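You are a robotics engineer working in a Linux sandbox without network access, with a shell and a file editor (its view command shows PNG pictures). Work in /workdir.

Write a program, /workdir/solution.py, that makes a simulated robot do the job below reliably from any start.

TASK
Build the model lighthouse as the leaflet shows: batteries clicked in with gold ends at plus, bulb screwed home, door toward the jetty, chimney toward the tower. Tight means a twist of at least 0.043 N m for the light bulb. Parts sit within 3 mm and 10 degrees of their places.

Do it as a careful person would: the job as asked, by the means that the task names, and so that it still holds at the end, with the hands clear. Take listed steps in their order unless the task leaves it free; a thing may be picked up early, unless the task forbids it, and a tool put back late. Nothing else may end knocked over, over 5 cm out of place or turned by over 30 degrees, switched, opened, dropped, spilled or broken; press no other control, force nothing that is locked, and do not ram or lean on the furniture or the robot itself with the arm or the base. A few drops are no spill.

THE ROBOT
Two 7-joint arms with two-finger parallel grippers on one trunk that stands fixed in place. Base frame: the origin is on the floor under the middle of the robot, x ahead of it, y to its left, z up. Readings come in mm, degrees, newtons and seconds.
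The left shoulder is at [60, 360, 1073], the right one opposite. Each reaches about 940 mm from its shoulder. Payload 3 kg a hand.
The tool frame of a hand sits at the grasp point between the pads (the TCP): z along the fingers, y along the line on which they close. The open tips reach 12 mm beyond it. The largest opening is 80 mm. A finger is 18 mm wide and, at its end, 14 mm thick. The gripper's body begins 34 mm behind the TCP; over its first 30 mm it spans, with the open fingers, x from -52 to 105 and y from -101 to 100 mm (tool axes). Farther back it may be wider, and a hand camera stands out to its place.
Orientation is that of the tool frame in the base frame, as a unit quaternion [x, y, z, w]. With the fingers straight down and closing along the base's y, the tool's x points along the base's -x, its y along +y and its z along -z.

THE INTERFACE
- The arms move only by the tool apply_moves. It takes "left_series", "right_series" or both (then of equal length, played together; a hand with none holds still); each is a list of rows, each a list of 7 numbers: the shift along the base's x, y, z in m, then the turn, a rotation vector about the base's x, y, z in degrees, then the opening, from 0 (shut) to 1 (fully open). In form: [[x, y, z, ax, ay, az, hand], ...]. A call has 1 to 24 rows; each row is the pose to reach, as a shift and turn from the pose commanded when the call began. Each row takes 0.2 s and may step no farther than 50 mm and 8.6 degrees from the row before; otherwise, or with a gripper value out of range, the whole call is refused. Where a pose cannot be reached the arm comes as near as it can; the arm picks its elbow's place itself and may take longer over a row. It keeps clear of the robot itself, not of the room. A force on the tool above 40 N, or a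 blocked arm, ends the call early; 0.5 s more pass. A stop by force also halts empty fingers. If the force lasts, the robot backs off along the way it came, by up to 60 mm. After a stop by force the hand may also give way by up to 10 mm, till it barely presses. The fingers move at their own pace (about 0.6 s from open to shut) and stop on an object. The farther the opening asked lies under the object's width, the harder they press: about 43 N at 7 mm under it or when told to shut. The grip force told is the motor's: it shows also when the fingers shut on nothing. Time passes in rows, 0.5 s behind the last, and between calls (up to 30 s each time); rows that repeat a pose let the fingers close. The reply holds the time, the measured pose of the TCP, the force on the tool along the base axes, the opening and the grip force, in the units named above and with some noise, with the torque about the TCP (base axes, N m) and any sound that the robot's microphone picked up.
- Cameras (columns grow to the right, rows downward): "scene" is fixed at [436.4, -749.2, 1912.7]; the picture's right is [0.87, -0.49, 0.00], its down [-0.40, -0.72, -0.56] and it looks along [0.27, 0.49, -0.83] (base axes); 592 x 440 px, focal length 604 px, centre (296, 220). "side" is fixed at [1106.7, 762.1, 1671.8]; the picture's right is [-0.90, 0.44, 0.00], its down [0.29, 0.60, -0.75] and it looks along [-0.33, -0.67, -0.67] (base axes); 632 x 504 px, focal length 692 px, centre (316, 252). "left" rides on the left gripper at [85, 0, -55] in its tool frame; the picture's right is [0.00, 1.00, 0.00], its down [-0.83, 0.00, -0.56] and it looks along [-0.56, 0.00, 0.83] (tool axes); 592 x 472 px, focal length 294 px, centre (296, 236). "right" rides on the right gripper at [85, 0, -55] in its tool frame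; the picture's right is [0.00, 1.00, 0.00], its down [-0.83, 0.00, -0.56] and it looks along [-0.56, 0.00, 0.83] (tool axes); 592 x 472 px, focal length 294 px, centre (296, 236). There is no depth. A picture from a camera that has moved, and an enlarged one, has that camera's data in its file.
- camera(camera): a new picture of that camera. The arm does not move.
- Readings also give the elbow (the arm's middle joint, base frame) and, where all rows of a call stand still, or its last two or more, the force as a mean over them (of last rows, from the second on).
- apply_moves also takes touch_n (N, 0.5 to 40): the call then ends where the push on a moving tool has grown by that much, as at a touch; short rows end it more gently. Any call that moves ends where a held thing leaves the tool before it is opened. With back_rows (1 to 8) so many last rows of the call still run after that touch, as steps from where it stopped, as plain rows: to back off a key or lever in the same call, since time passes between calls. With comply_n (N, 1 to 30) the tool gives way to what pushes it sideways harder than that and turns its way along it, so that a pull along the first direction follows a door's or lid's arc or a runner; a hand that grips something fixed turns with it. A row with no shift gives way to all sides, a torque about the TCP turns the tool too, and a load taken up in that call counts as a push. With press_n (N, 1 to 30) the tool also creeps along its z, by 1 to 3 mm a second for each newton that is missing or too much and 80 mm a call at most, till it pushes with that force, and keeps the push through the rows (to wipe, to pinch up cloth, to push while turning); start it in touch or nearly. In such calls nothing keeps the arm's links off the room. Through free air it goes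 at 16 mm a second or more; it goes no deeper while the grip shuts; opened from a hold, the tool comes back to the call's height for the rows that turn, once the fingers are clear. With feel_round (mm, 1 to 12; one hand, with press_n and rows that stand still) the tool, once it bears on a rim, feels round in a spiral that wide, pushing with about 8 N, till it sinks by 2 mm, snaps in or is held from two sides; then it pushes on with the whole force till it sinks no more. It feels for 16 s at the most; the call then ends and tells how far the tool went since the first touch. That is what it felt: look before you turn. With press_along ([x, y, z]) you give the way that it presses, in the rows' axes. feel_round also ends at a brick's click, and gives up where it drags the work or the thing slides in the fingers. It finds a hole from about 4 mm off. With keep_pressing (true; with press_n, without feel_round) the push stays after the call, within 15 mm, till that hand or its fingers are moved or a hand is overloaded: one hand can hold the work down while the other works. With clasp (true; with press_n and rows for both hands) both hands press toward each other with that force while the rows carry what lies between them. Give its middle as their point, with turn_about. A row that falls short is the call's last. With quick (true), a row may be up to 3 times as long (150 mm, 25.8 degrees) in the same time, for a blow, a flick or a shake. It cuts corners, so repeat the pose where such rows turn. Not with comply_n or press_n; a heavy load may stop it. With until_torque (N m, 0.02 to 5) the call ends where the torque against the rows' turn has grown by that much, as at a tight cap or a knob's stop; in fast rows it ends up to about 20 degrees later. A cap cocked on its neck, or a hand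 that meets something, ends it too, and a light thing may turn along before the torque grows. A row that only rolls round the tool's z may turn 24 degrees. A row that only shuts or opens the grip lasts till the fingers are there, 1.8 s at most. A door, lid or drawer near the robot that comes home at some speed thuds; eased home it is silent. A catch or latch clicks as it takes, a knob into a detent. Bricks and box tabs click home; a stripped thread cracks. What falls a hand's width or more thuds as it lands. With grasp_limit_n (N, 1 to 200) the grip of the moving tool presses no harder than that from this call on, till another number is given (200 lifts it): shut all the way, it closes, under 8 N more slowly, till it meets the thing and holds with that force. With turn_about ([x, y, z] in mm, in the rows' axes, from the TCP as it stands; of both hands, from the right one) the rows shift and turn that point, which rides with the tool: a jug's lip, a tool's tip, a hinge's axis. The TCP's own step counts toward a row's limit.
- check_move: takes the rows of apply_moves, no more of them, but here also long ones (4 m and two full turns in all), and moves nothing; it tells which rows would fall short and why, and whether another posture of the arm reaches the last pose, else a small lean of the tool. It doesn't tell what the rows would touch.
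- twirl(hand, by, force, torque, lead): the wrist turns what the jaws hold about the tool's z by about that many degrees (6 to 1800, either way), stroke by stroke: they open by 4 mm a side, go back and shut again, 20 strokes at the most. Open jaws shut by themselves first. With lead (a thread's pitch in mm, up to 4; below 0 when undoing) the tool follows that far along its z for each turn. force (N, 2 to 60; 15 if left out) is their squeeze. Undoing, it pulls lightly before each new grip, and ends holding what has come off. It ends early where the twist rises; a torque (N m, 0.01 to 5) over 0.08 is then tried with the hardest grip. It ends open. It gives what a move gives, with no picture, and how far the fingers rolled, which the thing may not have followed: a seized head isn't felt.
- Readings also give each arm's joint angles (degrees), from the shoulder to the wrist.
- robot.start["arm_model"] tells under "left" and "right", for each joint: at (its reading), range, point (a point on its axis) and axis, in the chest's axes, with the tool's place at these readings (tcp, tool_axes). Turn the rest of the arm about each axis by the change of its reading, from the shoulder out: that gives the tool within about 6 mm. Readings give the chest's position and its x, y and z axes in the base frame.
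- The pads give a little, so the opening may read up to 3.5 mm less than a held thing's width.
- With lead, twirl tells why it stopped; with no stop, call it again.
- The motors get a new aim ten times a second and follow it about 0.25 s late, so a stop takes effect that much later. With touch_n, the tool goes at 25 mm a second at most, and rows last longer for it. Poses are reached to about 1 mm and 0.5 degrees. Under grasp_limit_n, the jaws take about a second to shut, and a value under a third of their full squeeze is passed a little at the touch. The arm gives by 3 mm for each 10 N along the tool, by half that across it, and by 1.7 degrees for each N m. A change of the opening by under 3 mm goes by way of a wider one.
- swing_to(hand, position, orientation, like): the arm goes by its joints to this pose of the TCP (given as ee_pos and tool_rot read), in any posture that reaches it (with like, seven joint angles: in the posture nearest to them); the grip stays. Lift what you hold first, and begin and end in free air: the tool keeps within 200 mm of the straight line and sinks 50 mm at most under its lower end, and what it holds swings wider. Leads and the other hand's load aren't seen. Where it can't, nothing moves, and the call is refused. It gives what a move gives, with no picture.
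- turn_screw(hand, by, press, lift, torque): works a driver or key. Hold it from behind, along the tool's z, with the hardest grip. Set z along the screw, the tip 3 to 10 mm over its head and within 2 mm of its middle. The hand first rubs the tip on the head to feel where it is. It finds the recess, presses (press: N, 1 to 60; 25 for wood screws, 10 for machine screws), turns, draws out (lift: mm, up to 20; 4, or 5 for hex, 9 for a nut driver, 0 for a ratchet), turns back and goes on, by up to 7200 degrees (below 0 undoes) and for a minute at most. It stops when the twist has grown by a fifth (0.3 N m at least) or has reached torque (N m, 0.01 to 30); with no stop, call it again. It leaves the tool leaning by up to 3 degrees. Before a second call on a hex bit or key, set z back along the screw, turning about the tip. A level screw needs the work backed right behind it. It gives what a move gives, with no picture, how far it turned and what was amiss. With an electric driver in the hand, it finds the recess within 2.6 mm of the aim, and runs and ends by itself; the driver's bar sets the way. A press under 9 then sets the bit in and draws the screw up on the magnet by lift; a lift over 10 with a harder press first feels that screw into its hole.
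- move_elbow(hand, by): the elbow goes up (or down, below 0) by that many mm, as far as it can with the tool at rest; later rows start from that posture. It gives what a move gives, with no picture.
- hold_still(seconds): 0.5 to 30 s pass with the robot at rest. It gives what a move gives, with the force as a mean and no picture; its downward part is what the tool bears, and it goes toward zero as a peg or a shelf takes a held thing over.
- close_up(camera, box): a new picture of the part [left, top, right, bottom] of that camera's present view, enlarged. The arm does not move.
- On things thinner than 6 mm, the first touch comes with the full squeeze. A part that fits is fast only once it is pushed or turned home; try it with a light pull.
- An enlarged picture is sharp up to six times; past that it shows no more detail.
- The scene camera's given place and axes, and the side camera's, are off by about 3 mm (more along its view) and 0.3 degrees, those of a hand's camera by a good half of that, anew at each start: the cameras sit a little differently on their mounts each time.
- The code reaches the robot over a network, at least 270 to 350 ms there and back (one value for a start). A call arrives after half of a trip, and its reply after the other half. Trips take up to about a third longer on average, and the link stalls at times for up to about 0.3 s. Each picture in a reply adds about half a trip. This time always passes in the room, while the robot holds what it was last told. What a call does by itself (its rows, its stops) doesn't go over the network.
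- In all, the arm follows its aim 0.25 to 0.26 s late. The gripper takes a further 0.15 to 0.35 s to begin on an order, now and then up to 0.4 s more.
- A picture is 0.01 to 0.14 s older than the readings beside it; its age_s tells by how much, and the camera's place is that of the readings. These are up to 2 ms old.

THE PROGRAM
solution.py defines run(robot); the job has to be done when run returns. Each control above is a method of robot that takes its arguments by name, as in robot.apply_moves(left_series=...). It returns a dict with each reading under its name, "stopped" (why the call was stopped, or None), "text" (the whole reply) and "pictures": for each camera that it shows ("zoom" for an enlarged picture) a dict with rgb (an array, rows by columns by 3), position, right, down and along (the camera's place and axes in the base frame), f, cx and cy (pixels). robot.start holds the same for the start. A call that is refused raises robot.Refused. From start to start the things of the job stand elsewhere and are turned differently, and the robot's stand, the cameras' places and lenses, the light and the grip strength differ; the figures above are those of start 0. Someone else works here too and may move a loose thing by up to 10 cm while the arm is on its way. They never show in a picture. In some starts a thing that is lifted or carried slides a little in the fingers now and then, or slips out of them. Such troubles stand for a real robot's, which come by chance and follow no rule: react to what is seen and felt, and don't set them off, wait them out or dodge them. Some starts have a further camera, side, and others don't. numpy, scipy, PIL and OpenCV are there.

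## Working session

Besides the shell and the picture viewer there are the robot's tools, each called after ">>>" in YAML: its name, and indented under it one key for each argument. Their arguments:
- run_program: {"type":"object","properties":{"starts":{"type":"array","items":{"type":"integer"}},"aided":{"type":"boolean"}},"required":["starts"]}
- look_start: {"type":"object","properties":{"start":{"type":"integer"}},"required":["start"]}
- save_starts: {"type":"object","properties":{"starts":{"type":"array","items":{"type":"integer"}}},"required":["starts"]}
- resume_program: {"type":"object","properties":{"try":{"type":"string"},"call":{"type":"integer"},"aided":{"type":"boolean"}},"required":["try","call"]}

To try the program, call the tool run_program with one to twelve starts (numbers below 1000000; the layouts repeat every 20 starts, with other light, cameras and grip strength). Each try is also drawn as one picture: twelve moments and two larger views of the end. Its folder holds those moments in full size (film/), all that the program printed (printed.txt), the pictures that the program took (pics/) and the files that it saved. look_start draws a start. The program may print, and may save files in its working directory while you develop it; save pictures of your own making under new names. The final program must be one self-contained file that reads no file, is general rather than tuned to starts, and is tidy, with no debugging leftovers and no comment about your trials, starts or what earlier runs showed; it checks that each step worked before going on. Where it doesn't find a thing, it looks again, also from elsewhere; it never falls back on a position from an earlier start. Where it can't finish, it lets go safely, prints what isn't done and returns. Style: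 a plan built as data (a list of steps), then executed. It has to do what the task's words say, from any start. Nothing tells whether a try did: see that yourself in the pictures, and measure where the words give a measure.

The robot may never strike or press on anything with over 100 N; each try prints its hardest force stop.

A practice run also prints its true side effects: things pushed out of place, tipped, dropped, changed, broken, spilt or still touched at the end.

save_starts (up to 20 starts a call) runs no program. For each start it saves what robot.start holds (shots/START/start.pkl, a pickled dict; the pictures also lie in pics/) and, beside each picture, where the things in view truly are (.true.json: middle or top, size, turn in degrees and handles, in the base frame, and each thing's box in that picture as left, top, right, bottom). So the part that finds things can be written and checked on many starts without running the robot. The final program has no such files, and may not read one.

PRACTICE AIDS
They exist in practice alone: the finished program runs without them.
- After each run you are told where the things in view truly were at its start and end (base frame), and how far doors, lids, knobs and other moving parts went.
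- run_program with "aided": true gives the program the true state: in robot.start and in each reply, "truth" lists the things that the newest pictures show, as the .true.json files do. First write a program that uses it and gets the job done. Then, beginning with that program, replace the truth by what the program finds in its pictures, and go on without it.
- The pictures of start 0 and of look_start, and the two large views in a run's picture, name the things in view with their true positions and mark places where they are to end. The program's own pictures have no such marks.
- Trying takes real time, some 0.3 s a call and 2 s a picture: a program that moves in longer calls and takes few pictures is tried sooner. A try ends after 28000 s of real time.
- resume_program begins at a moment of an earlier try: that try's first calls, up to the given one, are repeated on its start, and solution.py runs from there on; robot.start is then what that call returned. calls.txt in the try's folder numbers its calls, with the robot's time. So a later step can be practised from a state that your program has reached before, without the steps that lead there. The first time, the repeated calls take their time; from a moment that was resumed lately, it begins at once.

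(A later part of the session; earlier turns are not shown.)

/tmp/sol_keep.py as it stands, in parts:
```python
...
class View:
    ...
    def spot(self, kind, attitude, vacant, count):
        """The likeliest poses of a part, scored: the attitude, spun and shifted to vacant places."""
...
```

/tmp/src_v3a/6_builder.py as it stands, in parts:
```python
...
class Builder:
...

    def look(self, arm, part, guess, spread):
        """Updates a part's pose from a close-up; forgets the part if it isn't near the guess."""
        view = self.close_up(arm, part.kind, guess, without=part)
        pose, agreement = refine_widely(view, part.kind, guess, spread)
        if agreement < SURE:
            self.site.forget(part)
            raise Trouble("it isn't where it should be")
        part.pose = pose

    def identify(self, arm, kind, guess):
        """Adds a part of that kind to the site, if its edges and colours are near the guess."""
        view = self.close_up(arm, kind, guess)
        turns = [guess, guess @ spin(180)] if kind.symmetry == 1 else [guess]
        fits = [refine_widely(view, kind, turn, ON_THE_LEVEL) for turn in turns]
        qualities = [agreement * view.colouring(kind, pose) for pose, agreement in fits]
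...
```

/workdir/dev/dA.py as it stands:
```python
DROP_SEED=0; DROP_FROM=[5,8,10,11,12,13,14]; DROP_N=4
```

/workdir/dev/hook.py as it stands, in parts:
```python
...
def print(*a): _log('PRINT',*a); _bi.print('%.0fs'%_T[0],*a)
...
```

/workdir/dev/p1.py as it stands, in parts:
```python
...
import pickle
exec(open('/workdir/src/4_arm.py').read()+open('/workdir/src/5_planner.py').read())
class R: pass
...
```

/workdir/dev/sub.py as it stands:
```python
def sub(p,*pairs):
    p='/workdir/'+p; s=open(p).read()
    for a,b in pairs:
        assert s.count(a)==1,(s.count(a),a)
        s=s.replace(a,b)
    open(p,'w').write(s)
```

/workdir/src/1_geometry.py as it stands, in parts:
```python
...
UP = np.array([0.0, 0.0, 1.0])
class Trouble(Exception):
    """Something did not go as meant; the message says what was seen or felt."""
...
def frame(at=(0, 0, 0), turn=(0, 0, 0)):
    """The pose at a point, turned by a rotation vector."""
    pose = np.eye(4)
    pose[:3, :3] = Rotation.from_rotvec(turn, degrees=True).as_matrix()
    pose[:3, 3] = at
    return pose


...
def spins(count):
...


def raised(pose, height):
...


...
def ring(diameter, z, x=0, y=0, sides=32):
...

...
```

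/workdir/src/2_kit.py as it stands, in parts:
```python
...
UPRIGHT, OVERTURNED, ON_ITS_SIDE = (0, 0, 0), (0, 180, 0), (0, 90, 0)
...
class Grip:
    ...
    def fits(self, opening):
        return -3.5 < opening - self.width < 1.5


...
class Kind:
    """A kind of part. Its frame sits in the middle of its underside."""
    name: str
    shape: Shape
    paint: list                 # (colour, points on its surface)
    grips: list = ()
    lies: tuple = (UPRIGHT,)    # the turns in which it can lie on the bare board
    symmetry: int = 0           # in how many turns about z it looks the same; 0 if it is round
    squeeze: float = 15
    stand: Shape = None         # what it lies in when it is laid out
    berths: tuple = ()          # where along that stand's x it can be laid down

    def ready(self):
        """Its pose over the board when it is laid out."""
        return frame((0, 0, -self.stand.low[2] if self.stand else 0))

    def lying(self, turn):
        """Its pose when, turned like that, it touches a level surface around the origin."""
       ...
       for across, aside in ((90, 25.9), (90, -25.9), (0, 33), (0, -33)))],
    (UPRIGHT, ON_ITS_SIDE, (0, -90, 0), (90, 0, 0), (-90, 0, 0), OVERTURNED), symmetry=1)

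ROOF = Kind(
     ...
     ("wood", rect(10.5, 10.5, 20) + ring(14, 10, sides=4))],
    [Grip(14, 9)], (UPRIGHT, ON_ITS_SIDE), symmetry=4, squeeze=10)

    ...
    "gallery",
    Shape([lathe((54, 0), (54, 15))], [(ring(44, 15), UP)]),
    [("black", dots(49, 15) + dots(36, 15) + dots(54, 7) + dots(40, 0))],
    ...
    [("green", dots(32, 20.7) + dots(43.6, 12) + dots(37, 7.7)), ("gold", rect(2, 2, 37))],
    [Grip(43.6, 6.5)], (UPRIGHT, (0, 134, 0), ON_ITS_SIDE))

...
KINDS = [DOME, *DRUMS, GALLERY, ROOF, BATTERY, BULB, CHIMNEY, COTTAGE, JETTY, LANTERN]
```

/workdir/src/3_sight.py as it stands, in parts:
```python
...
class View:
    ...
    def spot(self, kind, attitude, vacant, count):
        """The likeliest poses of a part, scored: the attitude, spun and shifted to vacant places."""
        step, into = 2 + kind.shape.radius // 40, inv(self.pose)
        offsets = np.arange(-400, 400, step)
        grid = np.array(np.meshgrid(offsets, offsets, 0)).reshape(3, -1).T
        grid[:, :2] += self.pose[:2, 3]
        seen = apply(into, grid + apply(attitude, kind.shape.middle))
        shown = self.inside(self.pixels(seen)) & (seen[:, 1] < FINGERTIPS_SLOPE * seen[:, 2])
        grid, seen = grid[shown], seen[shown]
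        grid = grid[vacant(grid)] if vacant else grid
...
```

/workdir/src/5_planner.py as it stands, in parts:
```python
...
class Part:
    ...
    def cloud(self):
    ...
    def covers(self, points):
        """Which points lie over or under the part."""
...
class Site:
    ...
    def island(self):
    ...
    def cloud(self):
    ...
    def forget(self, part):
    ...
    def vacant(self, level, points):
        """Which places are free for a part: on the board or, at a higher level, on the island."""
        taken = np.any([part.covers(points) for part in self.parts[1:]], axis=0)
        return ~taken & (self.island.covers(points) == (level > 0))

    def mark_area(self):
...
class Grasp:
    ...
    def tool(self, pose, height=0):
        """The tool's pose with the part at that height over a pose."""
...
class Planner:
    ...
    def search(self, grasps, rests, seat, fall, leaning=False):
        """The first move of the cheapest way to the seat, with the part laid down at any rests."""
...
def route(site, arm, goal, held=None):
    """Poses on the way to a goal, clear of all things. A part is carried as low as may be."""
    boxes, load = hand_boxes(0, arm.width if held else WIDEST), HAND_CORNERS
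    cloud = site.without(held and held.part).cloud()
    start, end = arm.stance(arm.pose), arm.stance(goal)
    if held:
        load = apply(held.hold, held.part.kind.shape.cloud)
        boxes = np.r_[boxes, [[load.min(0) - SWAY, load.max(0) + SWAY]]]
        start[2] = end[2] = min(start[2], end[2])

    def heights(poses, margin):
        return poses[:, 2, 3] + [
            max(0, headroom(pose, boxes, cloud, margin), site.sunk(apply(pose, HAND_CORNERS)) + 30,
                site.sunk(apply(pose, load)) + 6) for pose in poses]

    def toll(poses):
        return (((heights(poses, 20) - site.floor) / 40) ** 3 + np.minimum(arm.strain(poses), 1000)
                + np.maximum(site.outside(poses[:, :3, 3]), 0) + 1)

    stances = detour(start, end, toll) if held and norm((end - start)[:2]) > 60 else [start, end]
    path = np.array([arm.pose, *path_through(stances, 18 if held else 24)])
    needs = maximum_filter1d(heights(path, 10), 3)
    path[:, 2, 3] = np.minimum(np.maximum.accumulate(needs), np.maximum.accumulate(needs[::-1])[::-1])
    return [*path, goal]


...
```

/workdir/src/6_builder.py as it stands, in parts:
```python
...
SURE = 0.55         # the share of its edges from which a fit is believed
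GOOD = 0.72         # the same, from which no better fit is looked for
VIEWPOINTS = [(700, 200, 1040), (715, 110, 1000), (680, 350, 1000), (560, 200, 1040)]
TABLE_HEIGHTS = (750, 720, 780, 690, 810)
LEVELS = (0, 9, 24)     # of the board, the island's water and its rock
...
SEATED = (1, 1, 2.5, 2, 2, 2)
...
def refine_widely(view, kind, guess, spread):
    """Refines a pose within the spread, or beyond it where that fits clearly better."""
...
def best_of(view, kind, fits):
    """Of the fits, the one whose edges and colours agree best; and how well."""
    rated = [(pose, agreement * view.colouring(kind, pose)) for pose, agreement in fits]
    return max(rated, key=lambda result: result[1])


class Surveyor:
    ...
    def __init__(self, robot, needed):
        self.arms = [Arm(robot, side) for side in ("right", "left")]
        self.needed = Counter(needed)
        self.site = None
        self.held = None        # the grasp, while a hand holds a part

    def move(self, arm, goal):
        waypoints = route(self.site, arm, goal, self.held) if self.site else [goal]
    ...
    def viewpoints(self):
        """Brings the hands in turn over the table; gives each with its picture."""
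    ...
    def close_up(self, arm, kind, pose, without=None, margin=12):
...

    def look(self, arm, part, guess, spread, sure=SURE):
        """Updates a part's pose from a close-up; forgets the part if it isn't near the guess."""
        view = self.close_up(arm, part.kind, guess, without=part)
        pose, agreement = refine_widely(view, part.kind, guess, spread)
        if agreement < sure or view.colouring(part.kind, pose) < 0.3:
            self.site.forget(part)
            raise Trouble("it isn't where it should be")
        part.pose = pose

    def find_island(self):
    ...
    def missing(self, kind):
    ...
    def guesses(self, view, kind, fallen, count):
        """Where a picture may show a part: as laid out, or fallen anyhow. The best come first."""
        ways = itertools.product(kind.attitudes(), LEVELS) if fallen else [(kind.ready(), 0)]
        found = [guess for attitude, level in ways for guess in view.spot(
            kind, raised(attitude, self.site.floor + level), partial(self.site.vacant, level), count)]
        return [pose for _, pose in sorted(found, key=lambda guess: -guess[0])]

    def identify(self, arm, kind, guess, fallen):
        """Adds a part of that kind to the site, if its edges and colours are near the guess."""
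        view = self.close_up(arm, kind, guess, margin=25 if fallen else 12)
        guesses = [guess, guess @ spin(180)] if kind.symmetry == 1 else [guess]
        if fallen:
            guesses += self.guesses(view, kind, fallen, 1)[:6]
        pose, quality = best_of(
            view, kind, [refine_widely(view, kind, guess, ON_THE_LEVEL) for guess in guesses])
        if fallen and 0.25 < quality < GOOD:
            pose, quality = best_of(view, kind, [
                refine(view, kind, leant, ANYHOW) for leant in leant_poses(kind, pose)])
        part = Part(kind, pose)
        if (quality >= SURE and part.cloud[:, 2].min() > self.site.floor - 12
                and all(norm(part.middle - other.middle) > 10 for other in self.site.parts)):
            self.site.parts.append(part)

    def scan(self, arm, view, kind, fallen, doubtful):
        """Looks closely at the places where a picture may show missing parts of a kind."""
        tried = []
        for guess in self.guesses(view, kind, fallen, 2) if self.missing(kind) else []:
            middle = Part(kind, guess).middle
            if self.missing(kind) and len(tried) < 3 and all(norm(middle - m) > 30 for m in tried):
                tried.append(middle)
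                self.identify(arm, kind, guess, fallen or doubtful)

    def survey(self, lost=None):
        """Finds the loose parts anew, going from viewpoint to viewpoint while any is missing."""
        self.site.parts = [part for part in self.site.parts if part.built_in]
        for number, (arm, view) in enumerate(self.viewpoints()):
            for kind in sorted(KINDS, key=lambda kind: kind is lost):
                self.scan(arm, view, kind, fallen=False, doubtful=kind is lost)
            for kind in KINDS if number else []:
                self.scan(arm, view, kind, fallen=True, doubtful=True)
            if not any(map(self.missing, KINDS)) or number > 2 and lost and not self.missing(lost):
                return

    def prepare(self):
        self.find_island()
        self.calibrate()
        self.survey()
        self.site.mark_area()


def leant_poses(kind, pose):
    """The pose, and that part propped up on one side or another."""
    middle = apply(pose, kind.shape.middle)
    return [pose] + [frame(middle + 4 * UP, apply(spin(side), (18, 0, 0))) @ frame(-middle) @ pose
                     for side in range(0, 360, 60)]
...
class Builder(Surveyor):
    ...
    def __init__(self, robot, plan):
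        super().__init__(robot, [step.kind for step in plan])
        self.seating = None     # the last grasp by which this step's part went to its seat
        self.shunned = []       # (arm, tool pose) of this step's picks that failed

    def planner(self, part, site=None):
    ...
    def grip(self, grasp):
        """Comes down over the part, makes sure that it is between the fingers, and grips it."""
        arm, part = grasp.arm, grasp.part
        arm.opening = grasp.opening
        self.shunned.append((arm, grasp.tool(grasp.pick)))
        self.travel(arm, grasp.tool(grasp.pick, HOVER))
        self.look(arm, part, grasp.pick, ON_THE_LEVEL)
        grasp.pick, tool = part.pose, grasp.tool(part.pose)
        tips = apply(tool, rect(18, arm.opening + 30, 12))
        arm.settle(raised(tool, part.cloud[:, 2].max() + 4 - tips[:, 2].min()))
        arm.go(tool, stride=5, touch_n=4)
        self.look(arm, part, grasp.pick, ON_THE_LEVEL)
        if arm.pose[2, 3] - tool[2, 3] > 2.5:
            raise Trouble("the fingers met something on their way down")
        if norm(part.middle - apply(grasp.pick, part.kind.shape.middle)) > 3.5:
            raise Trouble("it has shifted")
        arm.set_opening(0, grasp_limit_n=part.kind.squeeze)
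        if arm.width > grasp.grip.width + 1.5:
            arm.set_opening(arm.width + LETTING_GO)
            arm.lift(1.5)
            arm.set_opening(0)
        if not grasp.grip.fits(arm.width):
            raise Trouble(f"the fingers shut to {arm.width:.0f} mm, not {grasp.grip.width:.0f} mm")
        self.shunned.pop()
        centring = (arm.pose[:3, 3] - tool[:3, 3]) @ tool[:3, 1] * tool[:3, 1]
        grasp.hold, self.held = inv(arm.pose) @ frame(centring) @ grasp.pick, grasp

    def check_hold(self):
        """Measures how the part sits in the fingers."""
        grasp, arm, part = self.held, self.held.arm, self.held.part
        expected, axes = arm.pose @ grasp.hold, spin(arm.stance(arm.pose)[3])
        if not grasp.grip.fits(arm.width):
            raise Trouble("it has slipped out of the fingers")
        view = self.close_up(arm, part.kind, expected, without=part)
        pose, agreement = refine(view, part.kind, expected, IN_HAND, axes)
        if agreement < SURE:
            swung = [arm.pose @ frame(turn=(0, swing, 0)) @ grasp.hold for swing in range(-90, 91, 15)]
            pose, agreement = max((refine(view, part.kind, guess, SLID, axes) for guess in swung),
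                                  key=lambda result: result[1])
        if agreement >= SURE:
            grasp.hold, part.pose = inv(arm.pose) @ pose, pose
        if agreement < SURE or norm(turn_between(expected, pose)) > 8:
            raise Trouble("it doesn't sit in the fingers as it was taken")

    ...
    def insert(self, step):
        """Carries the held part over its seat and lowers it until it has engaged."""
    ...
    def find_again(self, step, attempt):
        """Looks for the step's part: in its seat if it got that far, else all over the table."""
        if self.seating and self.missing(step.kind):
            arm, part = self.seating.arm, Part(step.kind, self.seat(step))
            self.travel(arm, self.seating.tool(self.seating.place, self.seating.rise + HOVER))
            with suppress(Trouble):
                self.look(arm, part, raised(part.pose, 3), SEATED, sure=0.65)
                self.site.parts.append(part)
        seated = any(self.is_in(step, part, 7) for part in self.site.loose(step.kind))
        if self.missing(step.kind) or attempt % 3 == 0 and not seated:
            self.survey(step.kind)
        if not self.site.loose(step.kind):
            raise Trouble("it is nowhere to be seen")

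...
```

```bash
cd /workdir; cat > dev/qstats.py <<'EOF'
import re,sys,glob,collections,numpy as np
S=collections.defaultdict(list)
for r in sys.argv[1:]:
  for f in glob.glob(f'runs/{r}_start*/log.txt'):
    for l in open(f):
        m=re.search(r'LOC (\d+) (\w+) (.*?) q([\d.]+) c([\d.]+)',l)
        if m and m[2] in('grip','set_down','try_step','click_in','screw_in','check_hold'):
            S[m[3],m[2]].append((float(m[4]),float(m[5]),f.split('/')[1],m[1]))
for k in sorted(S):
    v=S[k]; q=np.array([x[0] for x in v]); c=np.array([x[1] for x in v])
    w=min(v,key=lambda x:x[0]*(0.7+0.3*x[1]))
    print('%-16s %-10s n%3d q min %.2f p10 %.2f med %.2f | c min %.2f p10 %.2f med %.2f'%(*k,len(v),q.min(),np.quantile(q,.1),np.median(q),c.min(),np.quantile(c,.1),np.median(c)),w)
EOF
python3 dev/qstats.py 020 021 022 023 024 025 026
```

```text
battery          check_hold n 42 q min 0.84 p10 0.88 med 0.94 | c min 0.28 p10 0.41 med 0.85 (0.89, 0.28, '026_start16', '72')
battery          click_in   n 29 q min 0.85 p10 0.95 med 0.97 | c min 0.70 p10 0.70 med 1.00 (0.85, 1.0, '022_start11', '29')
battery          grip       n108 q min 0.21 p10 0.83 med 0.90 | c min 0.16 p10 0.40 med 1.00 (0.21, 0.16, '023_start10', '84')
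battery          set_down   n 13 q min 0.90 p10 0.92 med 0.97 | c min 0.70 p10 0.79 med 1.00 (0.91, 0.7, '026_start16', '146')
battery          try_step   n 42 q min 0.26 p10 0.32 med 0.94 | c min 0.16 p10 0.16 med 0.70 (0.26, 0.16, '022_start18', '32')
bulb             check_hold n 30 q min 0.64 p10 0.71 med 0.81 | c min 0.45 p10 0.51 med 0.56 (0.64, 0.51, '022_start8', '85')
bulb             grip       n 22 q min 0.76 p10 0.82 med 0.89 | c min 0.56 p10 0.62 med 0.84 (0.83, 0.56, '022_start11', '136')
bulb             screw_in   n  1 q min 1.00 p10 1.00 med 1.00 | c min 1.00 p10 1.00 med 1.00 (1.0, 1.0, '022_start15', '92')
bulb             try_step   n  7 q min 0.64 p10 0.83 med 1.00 | c min 0.75 p10 0.75 med 0.80 (0.64, 0.9, '022_start10', '156')
chimney          check_hold n 12 q min 0.93 p10 0.94 med 0.95 | c min 0.52 p10 0.52 med 0.52 (0.93, 0.52, '022_start11', '48')
chimney          grip       n 30 q min 0.59 p10 0.85 med 0.93 | c min 0.93 p10 1.00 med 1.00 (0.59, 1.0, '022_start10', '82')
chimney          try_step   n 12 q min 0.97 p10 0.98 med 0.99 | c min 0.93 p10 1.00 med 1.00 (0.99, 0.93, '026_start16', '210')
cottage          check_hold n 12 q min 0.83 p10 0.83 med 0.88 | c min 0.79 p10 0.79 med 0.84 (0.83, 0.83, '023_start10', '119')
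cottage          grip       n 32 q min 0.18 p10 0.32 med 0.78 | c min 0.40 p10 0.59 med 0.96 (0.18, 0.55, '022_start17', '37')
cottage          try_step   n 12 q min 0.78 p10 0.79 med 0.81 | c min 1.00 p10 1.00 med 1.00 (0.78, 1.0, '022_start10', '60')
dome             check_hold n  6 q min 0.85 p10 0.88 med 0.93 | c min 0.55 p10 0.62 med 0.93 (0.85, 0.7, '022_start8', '119')
dome             grip       n 13 q min 0.66 p10 0.90 med 0.94 | c min 0.64 p10 0.86 med 1.00 (0.66, 0.64, '022_start15', '103')
dome             try_step   n  6 q min 0.90 p10 0.91 med 0.94 | c min 1.00 p10 1.00 med 1.00 (0.9, 1.0, '022_start10', '180')
gallery          check_hold n 60 q min 0.25 p10 0.31 med 0.48 | c min 0.66 p10 0.79 med 1.00 (0.25, 0.74, '023_start10', '152')
gallery          grip       n 85 q min 0.29 p10 0.53 med 0.83 | c min 0.43 p10 0.83 med 1.00 (0.29, 0.53, '026_start18', '839')
gallery          set_down   n  7 q min 0.78 p10 0.79 med 0.82 | c min 0.91 p10 0.94 med 0.96 (0.79, 0.91, '026_start18', '705')
gallery          try_step   n 16 q min 0.69 p10 0.70 med 0.80 | c min 1.00 p10 1.00 med 1.00 (0.69, 1.0, '026_start16', '301')
jetty            check_hold n 14 q min 0.84 p10 0.88 med 0.93 | c min 1.00 p10 1.00 med 1.00 (0.84, 1.0, '022_start8', '33')
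jetty            grip       n 29 q min 0.69 p10 0.75 med 0.87 | c min 1.00 p10 1.00 med 1.00 (0.69, 1.0, '022_start11', '31')
jetty            try_step   n 14 q min 0.97 p10 0.97 med 0.98 | c min 1.00 p10 1.00 med 1.00 (0.97, 1.0, '022_start17', '35')
lantern          check_hold n  6 q min 0.39 p10 0.53 med 0.71 | c min 1.00 p10 1.00 med 1.00 (0.39, 1.0, '022_start13', '81')
lantern          grip       n 17 q min 0.60 p10 0.68 med 0.72 | c min 1.00 p10 1.00 med 1.00 (0.6, 1.0, '022_start15', '98')
lantern          try_step   n  6 q min 0.77 p10 0.77 med 0.85 | c min 1.00 p10 1.00 med 1.00 (0.77, 1.0, '022_start10', '176')
middling drum    check_hold n  9 q min 0.97 p10 0.97 med 0.98 | c min 1.00 p10 1.00 med 1.00 (0.97, 1.0, '022_start11', '60')
middling drum    grip       n 20 q min 0.18 p10 0.83 med 0.95 | c min 0.40 p10 0.94 med 1.00 (0.18, 0.4, '022_start8', '56')
middling drum    try_step   n  9 q min 0.97 p10 0.97 med 0.98 | c min 1.00 p10 1.00 med 1.00 (0.97, 1.0, '022_start9', '59')
narrow drum      check_hold n  9 q min 0.97 p10 0.98 med 0.98 | c min 0.81 p10 0.81 med 0.81 (0.97, 0.81, '022_start9', '62')
narrow drum      grip       n 18 q min 0.90 p10 0.93 med 0.96 | c min 0.94 p10 1.00 med 1.00 (0.9, 1.0, '022_start9', '61')
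narrow drum      try_step   n  9 q min 0.99 p10 0.99 med 1.00 | c min 0.96 p10 0.99 med 1.00 (0.99, 0.96, '022_start11', '65')
narrowest drum   check_hold n  9 q min 0.72 p10 0.77 med 0.97 | c min 1.00 p10 1.00 med 1.00 (0.72, 1.0, '026_start18', '683')
narrowest drum   grip       n 31 q min 0.38 p10 0.58 med 0.91 | c min 0.40 p10 0.40 med 1.00 (0.38, 0.4, '026_start18', '664')
narrowest drum   try_step   n  9 q min 0.95 p10 0.97 med 0.99 | c min 0.96 p10 0.97 med 0.97 (0.95, 1.0, '026_start16', '252')
roof             check_hold n 12 q min 0.92 p10 0.92 med 0.94 | c min 0.85 p10 0.86 med 1.00 (0.92, 0.85, '022_start10', '64')
roof             grip       n 27 q min 0.55 p10 0.77 med 0.95 | c min 0.40 p10 0.49 med 1.00 (0.55, 1.0, '022_start15', '40')
roof             try_step   n 12 q min 0.91 p10 0.94 med 0.96 | c min 1.00 p10 1.00 med 1.00 (0.91, 1.0, '023_start18', '50')
wide drum        check_hold n  9 q min 0.96 p10 0.96 med 0.97 | c min 0.49 p10 0.62 med 0.68 (0.96, 0.49, '022_start10', '108')
wide drum        grip       n 24 q min 0.23 p10 0.43 med 0.89 | c min 0.46 p10 0.74 med 1.00 (0.23, 0.46, '022_start10', '94')
wide drum        try_step   n  9 q min 0.85 p10 0.88 med 0.90 | c min 1.00 p10 1.00 med 1.00 (0.85, 1.0, '022_start9', '55')
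widest drum      check_hold n 26 q min 0.95 p10 0.97 med 0.99 | c min 1.00 p10 1.00 med 1.00 (0.95, 1.0, '022_start9', '50')
widest drum      grip       n 52 q min 0.95 p10 0.95 med 0.98 | c min 1.00 p10 1.00 med 1.00 (0.95, 1.0, '022_start9', '48')
widest drum      set_down   n 17 q min 0.95 p10 0.96 med 0.96 | c min 1.00 p10 1.00 med 1.00 (0.95, 1.0, '023_start16', '118')
widest drum      try_step   n  9 q min 0.94 p10 0.94 med 0.97 | c min 0.96 p10 0.99 med 1.00 (0.94, 1.0, '022_start11', '53')
```

```bash
cd /workdir; cp -r src /tmp/src_v3b; cat dev/sub.py; cat > /tmp/ed1.py <<'EOF'
import sys; sys.path.insert(0,'dev')
from sub import sub
sub('src/2_kit.py',
 ("    squeeze: float = 15\n","    squeeze: float = 30         # in N\n"),
 ("(-90, 0, 0), OVERTURNED), symmetry=1)","(-90, 0, 0), OVERTURNED),\n    symmetry=1, squeeze=20)"),
 ("symmetry=4, squeeze=10)","symmetry=4, squeeze=20)"),
 ("[(ring(44, 15), UP)]),","[(ring(44, 15), UP), (ring(15.2, 0), -UP)]),"),
 ("(UPRIGHT, (0, 134, 0), ON_ITS_SIDE))","(UPRIGHT, (0, 134, 0), ON_ITS_SIDE), squeeze=20)"),
)
sub('src/5_planner.py',
 ('''        """Which places are free for a part: on the board or, at a higher level, on the island."""
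        taken = np.any([part.covers(points) for part in self.parts[1:]], axis=0)
        return ~taken & (self.island.covers(points) == (level > 0))
''','''        """Which places are free for a part: on the board or, at a higher level, on other things."""
        covered = np.array([part.covers(points) for part in self.parts])
        tall = [part is not self.island and part.cloud[:, 2].max() > self.floor + level + 6
                for part in self.parts]
        return ~covered[tall].any(0) & (covered.any(0) == (level > 0))
'''))
sub('src/6_builder.py',
 ('''GOOD = 0.72         # the same, from which no better fit is looked for
''','''GOOD = 0.72         # the same, from which no better fit is looked for
CERTAIN = 0.82      # the same, from which a lost part isn't looked for elsewhere
'''),
 ('''    """Of the fits, the one whose edges and colours agree best; and how well."""
''','''    """Of the fits, the one whose edges and colours agree best, upright in doubt; and how well."""
'''),
 ("    return max(rated, key=lambda result: result[1])\n","    return max(rated, key=lambda result: result[1] + 0.05 * result[0][2, 2])\n"),
 ('''        self.held = None        # the grasp, while a hand holds a part
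''','''        self.held = None        # the grasp, while a hand holds a part
        self.shunned = []       # (arm, tool pose) of this step's picks that failed
'''),
 ('''        self.seating = None     # the last grasp by which this step's part went to its seat
        self.shunned = []       # (arm, tool pose) of this step's picks that failed
''','''        self.seating = None     # the last grasp by which this step's part went to its seat
'''),
 ('''    def look(self, arm, part, guess, spread, sure=SURE):
        """Updates a part's pose from a close-up; forgets the part if it isn't near the guess."""
        view = self.close_up(arm, part.kind, guess, without=part)
        pose, agreement = refine_widely(view, part.kind, guess, spread)
        if agreement < sure or view.colouring(part.kind, pose) < 0.3:
            self.site.forget(part)
            raise Trouble("it isn't where it should be")
        part.pose = pose
''','''    def look(self, arm, part, guess, spread):
        """Updates a part's pose from a close-up, and tells how well edges and colours agree.

        Forgets the part if it isn't near the guess, or is there the wrong way round.
        """
        view = self.close_up(arm, part.kind, guess, without=part)
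        pose, agreement = refine_widely(view, part.kind, guess, spread)
        colouring, if_reversed = (view.colouring(part.kind, pose @ turn) for turn in spins(2))
        if agreement * (0.7 + 0.3 * colouring) < SURE or if_reversed > colouring + 0.3:
            self.site.forget(part)
            raise Trouble("it isn't where it should be")
        part.pose = pose
        return agreement * colouring
'''),
 ('''        found = [guess for attitude, level in ways for guess in view.spot(
            kind, raised(attitude, self.site.floor + level), partial(self.site.vacant, level), count)]
''','''        found = [guess for attitude, level in ways
                 for guess in view.spot(kind, raised(attitude, self.site.floor + level),
                                        partial(self.site.vacant, level), count)]
'''),
 ('''        """Adds a part of that kind to the site, if its edges and colours are near the guess."""
''','''        """The part of that kind that a close-up shows near the guess, and how surely."""
'''),
 ('''        part = Part(kind, pose)
        if (quality >= SURE and part.cloud[:, 2].min() > self.site.floor - 12
                and all(norm(part.middle - other.middle) > 10 for other in self.site.parts)):
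            self.site.parts.append(part)

    def scan(self, arm, view, kind, fallen, doubtful):
        """Looks closely at the places where a picture may show missing parts of a kind."""
        tried = []
        for guess in self.guesses(view, kind, fallen, 2) if self.missing(kind) else []:
            middle = Part(kind, guess).middle
            if self.missing(kind) and len(tried) < 3 and all(norm(middle - m) > 30 for m in tried):
                tried.append(middle)
                self.identify(arm, kind, guess, fallen or doubtful)

    def survey(self, lost=None):
        """Finds the loose parts anew, going from viewpoint to viewpoint while any is missing."""
        self.site.parts = [part for part in self.site.parts if part.built_in]
        for number, (arm, view) in enumerate(self.viewpoints()):
            for kind in sorted(KINDS, key=lambda kind: kind is lost):
                self.scan(arm, view, kind, fallen=False, doubtful=kind is lost)
            for kind in KINDS if number else []:
                self.scan(arm, view, kind, fallen=True, doubtful=True)
            if not any(map(self.missing, KINDS)) or number > 2 and lost and not self.missing(lost):
                return
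''','''        part = Part(kind, pose)
        return part, quality * (part.cloud[:, 2].min() > self.site.floor - 12)

    def admit(self, part):
        if self.missing(part.kind) and all(norm(part.middle - other.middle) > 10
                                           for other in self.site.parts):
            self.site.parts.append(part)

    def scan(self, arm, view, kind, fallen, wary):
        """Looks closely where a picture may show missing parts. Gives the finds left in doubt."""
        tried, doubtful = [], []
        for guess in self.guesses(view, kind, fallen, 2) if self.missing(kind) else []:
            middle = Part(kind, guess).middle
            if self.missing(kind) and len(tried) < 3 and all(norm(middle - m) > 30 for m in tried):
                tried.append(middle)
                part, quality = self.identify(arm, kind, guess, wary)
                failures = sum(norm(tool[:3, 3] - part.middle) < 25 for _, tool in self.shunned)
                if quality >= (CERTAIN + 0.1 * failures if wary else SURE):
                    self.admit(part)
                elif quality >= SURE:
                    doubtful.append((part, quality - 0.1 * failures))
        return doubtful

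    def survey(self, lost=None):
        """Finds the loose parts anew, going from viewpoint to viewpoint while any is missing."""
        self.site.parts, doubtful = [part for part in self.site.parts if part.built_in], []
        for number, (arm, view) in enumerate(self.viewpoints()):
            for kind in sorted(KINDS, key=lambda kind: kind is lost):
                doubtful += self.scan(arm, view, kind, fallen=False, wary=kind is lost)
            for kind in KINDS if number else []:
                doubtful += self.scan(arm, view, kind, fallen=True, wary=True)
            for part, _ in sorted(doubtful, key=lambda find: -find[1]) if number > 2 else []:
                self.admit(part)
            if not any(map(self.missing, KINDS)) or number > 2 and lost and not self.missing(lost):
                return
'''),
 ('''        if not grasp.grip.fits(arm.width):
            raise Trouble(f"the fingers shut''','''        if not grasp.grip.fits(arm.width):
            self.site.forget(part)
            raise Trouble(f"the fingers shut'''),
 ('''                self.look(arm, part, raised(part.pose, 3), SEATED, sure=0.65)
                self.site.parts.append(part)
''','''                if self.look(arm, part, raised(part.pose, 3), SEATED) >= SURE:
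                    self.admit(part)
'''),
 ('''            swung = [arm.pose @ frame(turn=(0, swing, 0)) @ grasp.hold for swing in range(-90, 91, 15)]
''','''            swung = [arm.pose @ frame(turn=(0, k * 15, 0)) @ grasp.hold for k in range(-6, 7)]
'''),
)
EOF
python3 /tmp/ed1.py; awk 'length>100{print FILENAME": "FNR": "length}' src/*.py; grep -n "mv . set_opening<grip" runs/026_start16/log.txt | sed -E 's/.* w ([0-9.]+) .*/\1/' | tr '\n' ' '; grep PLAN runs/026_start16/log.txt | awk '{print $3,$4,$5}' | tr '\n' ';'
```

```text
def sub(p,*pairs):
    p='/workdir/'+p; s=open(p).read()
    for a,b in pairs:
        assert s.count(a)==1,(s.count(a),a)
        s=s.replace(a,b)
    open(p,'w').write(s)
src/3_sight.py: 111: 101
src/5_planner.py: 338: 102
50.1 13.3 13.0 13.2 49.7 13.2 13.4 49.5 13.3 73.5 55.7 57.5 13.8 14.0 53.3 49.6 44.3 39.6 34.8 35.4 4.5 4.9 51.6 53.3 53.1 53.3 53.3 53.4 53.2 battery left 49.8;battery right 14.2;battery left 14.2;battery right 14.2;battery left 49.8;battery right 14.2;battery right 14.2;battery left 14.2;battery right 14.2;battery left 49.8;battery right 14.2;jetty right 74;cottage right 56;roof right 58;chimney right 14;chimney right 14;widest drum left;wide drum left;middling drum left;narrow drum left;narrowest drum left;narrowest drum right;narrowest drum right;gallery left 6;gallery left 6;gallery left 54;gallery left 54;gallery left 54;gallery right 54;gallery right 54;gallery right 54;gallery right 54;
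```

```bash
cd /workdir; cat > /tmp/ed2.py <<'EOF'
import sys; sys.path.insert(0,'dev')
from sub import sub
sub('src/2_kit.py',("        return -3.5 < opening - self.width < 1.5\n","        return max(self.width - 4.5, 1.5) < opening < self.width + 1.5\n"))
sub('src/3_sight.py',('"""The likeliest poses of a part, scored: the attitude, spun and shifted to vacant places."""','"""A part\'s likeliest poses, scored: the attitude, spun and shifted to vacant places."""'))
sub('src/5_planner.py',("    path[:, 2, 3] = np.minimum(np.maximum.accumulate(needs), np.maximum.accumulate(needs[::-1])[::-1])\n",
"    rising, falling = np.maximum.accumulate(needs), np.maximum.accumulate(needs[::-1])[::-1]\n    path[:, 2, 3] = np.minimum(rising, falling)\n"))
EOF
python3 /tmp/ed2.py; echo "DROP_SEED=1; DROP_FROM=[11,12,13,14]; DROP_N=3" > dev/dA.py; ./build.sh hook drop dA; cat lg.sh st.py
```

```text
1674 solution.py
#!/bin/bash
# lg.sh RUN START [from-regex] [n lines] : condensed log
f=$(ls -d /workdir/runs/$(printf %03d $1)_start$2)/log.txt
grep -v -E 'mv . (move|settle)' $f | sed -e 's/[a-z]* joints allow.*\]//' -e 's/the force on the tool changed by.*/TOUCH/' -e 's/stopped in row [0-9]* ([a-z]* hand): //' | awk -v r="${3:-.}" 'f||$0~r{f=1;print}' | head -${4:-100} | cut -c1-190
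# st.py RUN : one line per notable event
import sys,glob,re
for d in sorted(glob.glob('/workdir/runs/%03d_start*'%int(sys.argv[1])),key=lambda d:int(d.split('start')[1])):
    print('==',d.split('_')[1])
    for l in open(d+'/log.txt'):
        a=[[float(x) for x in m.split()] for m in re.findall(r'\[([-0-9. ]+)\]',l)]
        if 'PRINT' in l and 'built' not in l or 'Traceback' in l: print('  ',l.strip()[:130])
        elif 'check_hold' in l and float(l.split(' q')[1][:4])>0.55 and (max(map(abs,a[1]))>1.5 or max(map(abs,a[2]))>3): print('  ',l.strip()[:130])
```

>>> run_program:
  starts: [1,2,3]
  aided: true

```text
start 1: the program ran to its end; ended at 1623 s after 642 calls; force stops 0; side effects: none; picture: runs/027_start1/film.png
truly, at the start (base frame, mm): cottage middle [845.0, -290.0, 764.0], turned -90.0 degrees; cottage roof middle [755.0, -292.0, 768.0], turned -90.0 degrees; chimney middle [687.0, -355.0, 761.0], turned -90.0 degrees; jetty middle [683.0, -280.0, 754.0], turned -90.0 degrees; widest tower drum middle [850.0, 95.0, 760.0], turned -90.0 degrees; wide tower drum middle [760.0, 30.0, 760.0], turned -90.0 degrees; middling tower drum middle [825.0, 170.0, 760.0], turned -90.0 degrees; narrow tower drum middle [760.0, 108.0, 760.0], turned -90.0 degrees; narrowest tower drum middle [747.0, 175.0, 760.0], turned -90.0 degrees; gallery middle [850.0, 8.0, 755.0], turned -90.0 degrees; lantern middle [840.0, -390.0, 765.0], turned -90.0 degrees; lantern dome middle [765.0, -392.0, 766.0], turned -90.0 degrees; battery middle [690.0, 130.0, 756.0], turned -90.0 degrees; battery middle [690.0, 40.0, 756.0], turned -90.0 degrees; light bulb middle [695.0, -415.0, 766.0], turned -90.0 degrees; orange t-shirt middle [717.0,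 315.0, 765.0]
truly, at the end (base frame, mm): cottage middle [760.0, -162.0, 788.0], turned -90.0 degrees; cottage roof middle [760.0, -163.0, 818.0], turned -90.0 degrees; chimney middle [760.0, -145.0, 841.0], turned -90.0 degrees; jetty middle [690.0, -155.0, 763.0], turned -90.0 degrees; widest tower drum middle [760.0, -68.0, 784.0], turned -70.0 degrees; wide tower drum middle [760.0, -68.0, 808.0], turned -80.0 degrees; middling tower drum middle [760.0, -68.0, 832.0], turned -141.0 degrees; narrow tower drum middle [760.0, -68.0, 856.0], turned -160.0 degrees; narrowest tower drum middle [760.0, -68.0, 880.0], turned 159.0 degrees; gallery middle [760.0, -68.0, 899.0], turned -151.0 degrees; lantern middle [718.0, -291.0, 765.0], turned -68.0 degrees; lantern dome middle [765.0, -392.0, 766.0], turned -90.0 degrees; battery middle [771.0, -162.0, 782.0], turned -90.0 degrees; battery middle [747.0, -162.0, 782.0], turned -90.0 degrees; light bulb middle [760.0, -68.0, 909.0], turned 0.0 degrees; teal t-shirt middle [698.0, -555.0, 762.0]
412s chimney, attempt 1: no hand can take it from where it lies to its seat
745s gallery, attempt 1: it doesn't sit in the fingers as it was taken
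800s gallery, attempt 2: it doesn't sit in the fingers as it was taken
913s gallery, attempt 3: dropped on purpose
993s gallery, attempt 4: it isn't where it should be
1103s bulb, attempt 1: dropped on purpose
1374s lantern, attempt 1: dropped on purpose
1389s lantern, attempt 2: no hand can take it from where it lies to its seat
1407s lantern, attempt 3: no hand can take it from where it lies to its seat
1479s lantern, attempt 4: no hand can take it from where it lies to its seat
1498s lantern, attempt 5: no hand can take it from where it lies to its seat
1518s lantern, attempt 6: no hand can take it from where it lies to its seat
1585s lantern, attempt 7: it has shifted
1614s lantern, attempt 8: it isn't where it should be
1614s Stopped: gave up on the lantern
1623s Not done: lantern, dome

start 2: the program ran to its end; ended at 1767 s after 722 calls; force stops 0; side effects: none; picture: runs/027_start2/film.png
truly, at the start (base frame, mm): cottage middle [845.0, -290.0, 764.0], turned -90.0 degrees; cottage roof middle [755.0, -292.0, 768.0], turned -90.0 degrees; chimney middle [687.0, -355.0, 761.0], turned -90.0 degrees; jetty middle [683.0, -280.0, 754.0], turned -90.0 degrees; widest tower drum middle [850.0, 95.0, 760.0], turned -90.0 degrees; wide tower drum middle [760.0, 30.0, 760.0], turned -90.0 degrees; middling tower drum middle [825.0, 170.0, 760.0], turned -90.0 degrees; narrow tower drum middle [760.0, 108.0, 760.0], turned -90.0 degrees; narrowest tower drum middle [747.0, 175.0, 760.0], turned -90.0 degrees; gallery middle [850.0, 8.0, 755.0], turned -90.0 degrees; lantern middle [840.0, -390.0, 765.0], turned -90.0 degrees; lantern dome middle [765.0, -392.0, 766.0], turned -90.0 degrees; battery middle [690.0, 130.0, 756.0],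 turned -90.0 degrees; battery middle [690.0, 40.0, 756.0], turned -90.0 degrees; light bulb middle [695.0, -415.0, 766.0], turned -90.0 degrees; orange t-shirt middle [717.0, 315.0, 765.0]
truly, at the end (base frame, mm): cottage middle [760.0, -160.0, 790.0], turned -90.0 degrees; cottage roof middle [760.0, -159.0, 819.0], turned -90.0 degrees; chimney middle [761.0, -139.0, 842.0], turned -90.0 degrees; jetty middle [691.0, -155.0, 763.0], turned -91.0 degrees; widest tower drum middle [760.0, -69.0, 784.0], turned -79.0 degrees; wide tower drum middle [761.0, -68.0, 808.0], turned -81.0 degrees; middling tower drum middle [761.0, -68.0, 832.0], turned -141.0 degrees; narrow tower drum middle [761.0, -68.0, 856.0], turned -171.0 degrees; narrowest tower drum middle [761.0, -69.0, 879.0], turned 159.0 degrees; gallery middle [760.0, -69.0, 899.0], turned 143.0 degrees; lantern middle [760.0, -68.0, 916.0], turned -18.0 degrees; lantern dome middle [760.0, -68.0, 945.0], turned -140.0 degrees; battery middle [748.0, -163.0, 782.0], turned -90.0 degrees; battery middle [772.0, -163.0, 782.0], turned -90.0 degrees; light bulb middle [761.0, -69.0, 909.0], turned -15.0 degrees; teal t-shirt middle [698.0, -555.0, 762.0]
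314s battery, attempt 1: the right arm stopped: stopped in row 2 (right hand): the held thing left the tool; the commanded pose is now the measured one
402s battery, attempt 2: it isn't where it should be
721s widest drum, attempt 1: the left arm stopped: stopped in row 9 (left hand): the held thing left the tool; the commanded pose is now the measured one
1041s gallery, attempt 1: dropped on purpose
1152s bulb, attempt 1: dropped on purpose
1392s dome, attempt 1: dropped on purpose
1531s dome, attempt 2: it isn't where it should be
1767s The lighthouse is built.

start 3: the program ran to its end; ended at 1151 s after 489 calls; force stops 0; side effects: none; picture: runs/027_start3/film.png
truly, at the start (base frame, mm): cottage middle [845.0, -290.0, 764.0], turned -90.0 degrees; cottage roof middle [755.0, -292.0, 768.0], turned -90.0 degrees; chimney middle [687.0, -355.0, 761.0], turned -90.0 degrees; jetty middle [683.0, -280.0, 754.0], turned -90.0 degrees; widest tower drum middle [850.0, 95.0, 760.0], turned -90.0 degrees; wide tower drum middle [760.0, 30.0, 760.0], turned -90.0 degrees; middling tower drum middle [825.0, 170.0, 760.0], turned -90.0 degrees; narrow tower drum middle [760.0, 108.0, 760.0], turned -90.0 degrees; narrowest tower drum middle [747.0, 175.0, 760.0], turned -90.0 degrees; gallery middle [850.0, 8.0, 755.0], turned -90.0 degrees; lantern middle [840.0, -390.0, 765.0], turned -90.0 degrees; lantern dome middle [765.0, -392.0, 766.0], turned -90.0 degrees; battery middle [690.0, 130.0, 756.0], turned -90.0 degrees; battery middle [690.0, 40.0, 756.0], turned -90.0 degrees; light bulb middle [695.0, -415.0, 766.0], turned -90.0 degrees; model island middle [740.0, -120.0, 825.0], turned -90.0 degrees
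truly, at the end (base frame, mm): cottage middle [760.0, -162.0, 788.0], turned -91.0 degrees; cottage roof middle [761.0, -162.0, 818.0], turned -91.0 degrees; chimney middle [761.0, -144.0, 841.0], turned -91.0 degrees; jetty middle [690.0, -155.0, 763.0], turned -90.0 degrees; widest tower drum middle [760.0, -68.0, 784.0], turned -80.0 degrees; wide tower drum middle [760.0, -68.0, 808.0], turned -70.0 degrees; middling tower drum middle [760.0, -68.0, 832.0], turned -141.0 degrees; narrow tower drum middle [760.0, -68.0, 856.0], turned -174.0 degrees; narrowest tower drum middle [760.0, -68.0, 880.0], turned 161.0 degrees; gallery middle [760.0, -68.0, 899.0], turned -82.0 degrees; lantern middle [864.0, -251.0, 765.0], turned -60.0 degrees; lantern dome middle [765.0, -392.0, 766.0], turned -90.0 degrees; battery middle [771.0, -162.0, 782.0], turned -90.0 degrees; battery middle [747.0, -162.0, 782.0], turned -91.0 degrees; light bulb middle [760.0, -68.0, 909.0], turned 42.0 degrees; teal t-shirt middle [698.0, -555.0, 762.0]
697s gallery, attempt 1: the left arm stopped: stopped in row 8 (left hand): the held thing left the tool; the commanded pose is now the measured one
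755s gallery, attempt 2: dropped on purpose
980s lantern, attempt 1: dropped on purpose
993s lantern, attempt 2: no hand can take it from where it lies to its seat
1010s lantern, attempt 3: no hand can take it from where it lies to its seat
1075s lantern, attempt 4: no hand can take it from where it lies to its seat
1088s lantern, attempt 5: no hand can take it from where it lies to its seat
1104s lantern, attempt 6: no hand can take it from where it lies to its seat
1121s lantern, attempt 7: no hand can take it from where it lies to its seat
1137s lantern, attempt 8: no hand can take it from where it lies to its seat
1137s Stopped: gave up on the lantern
1151s Not done: lantern, dome
```

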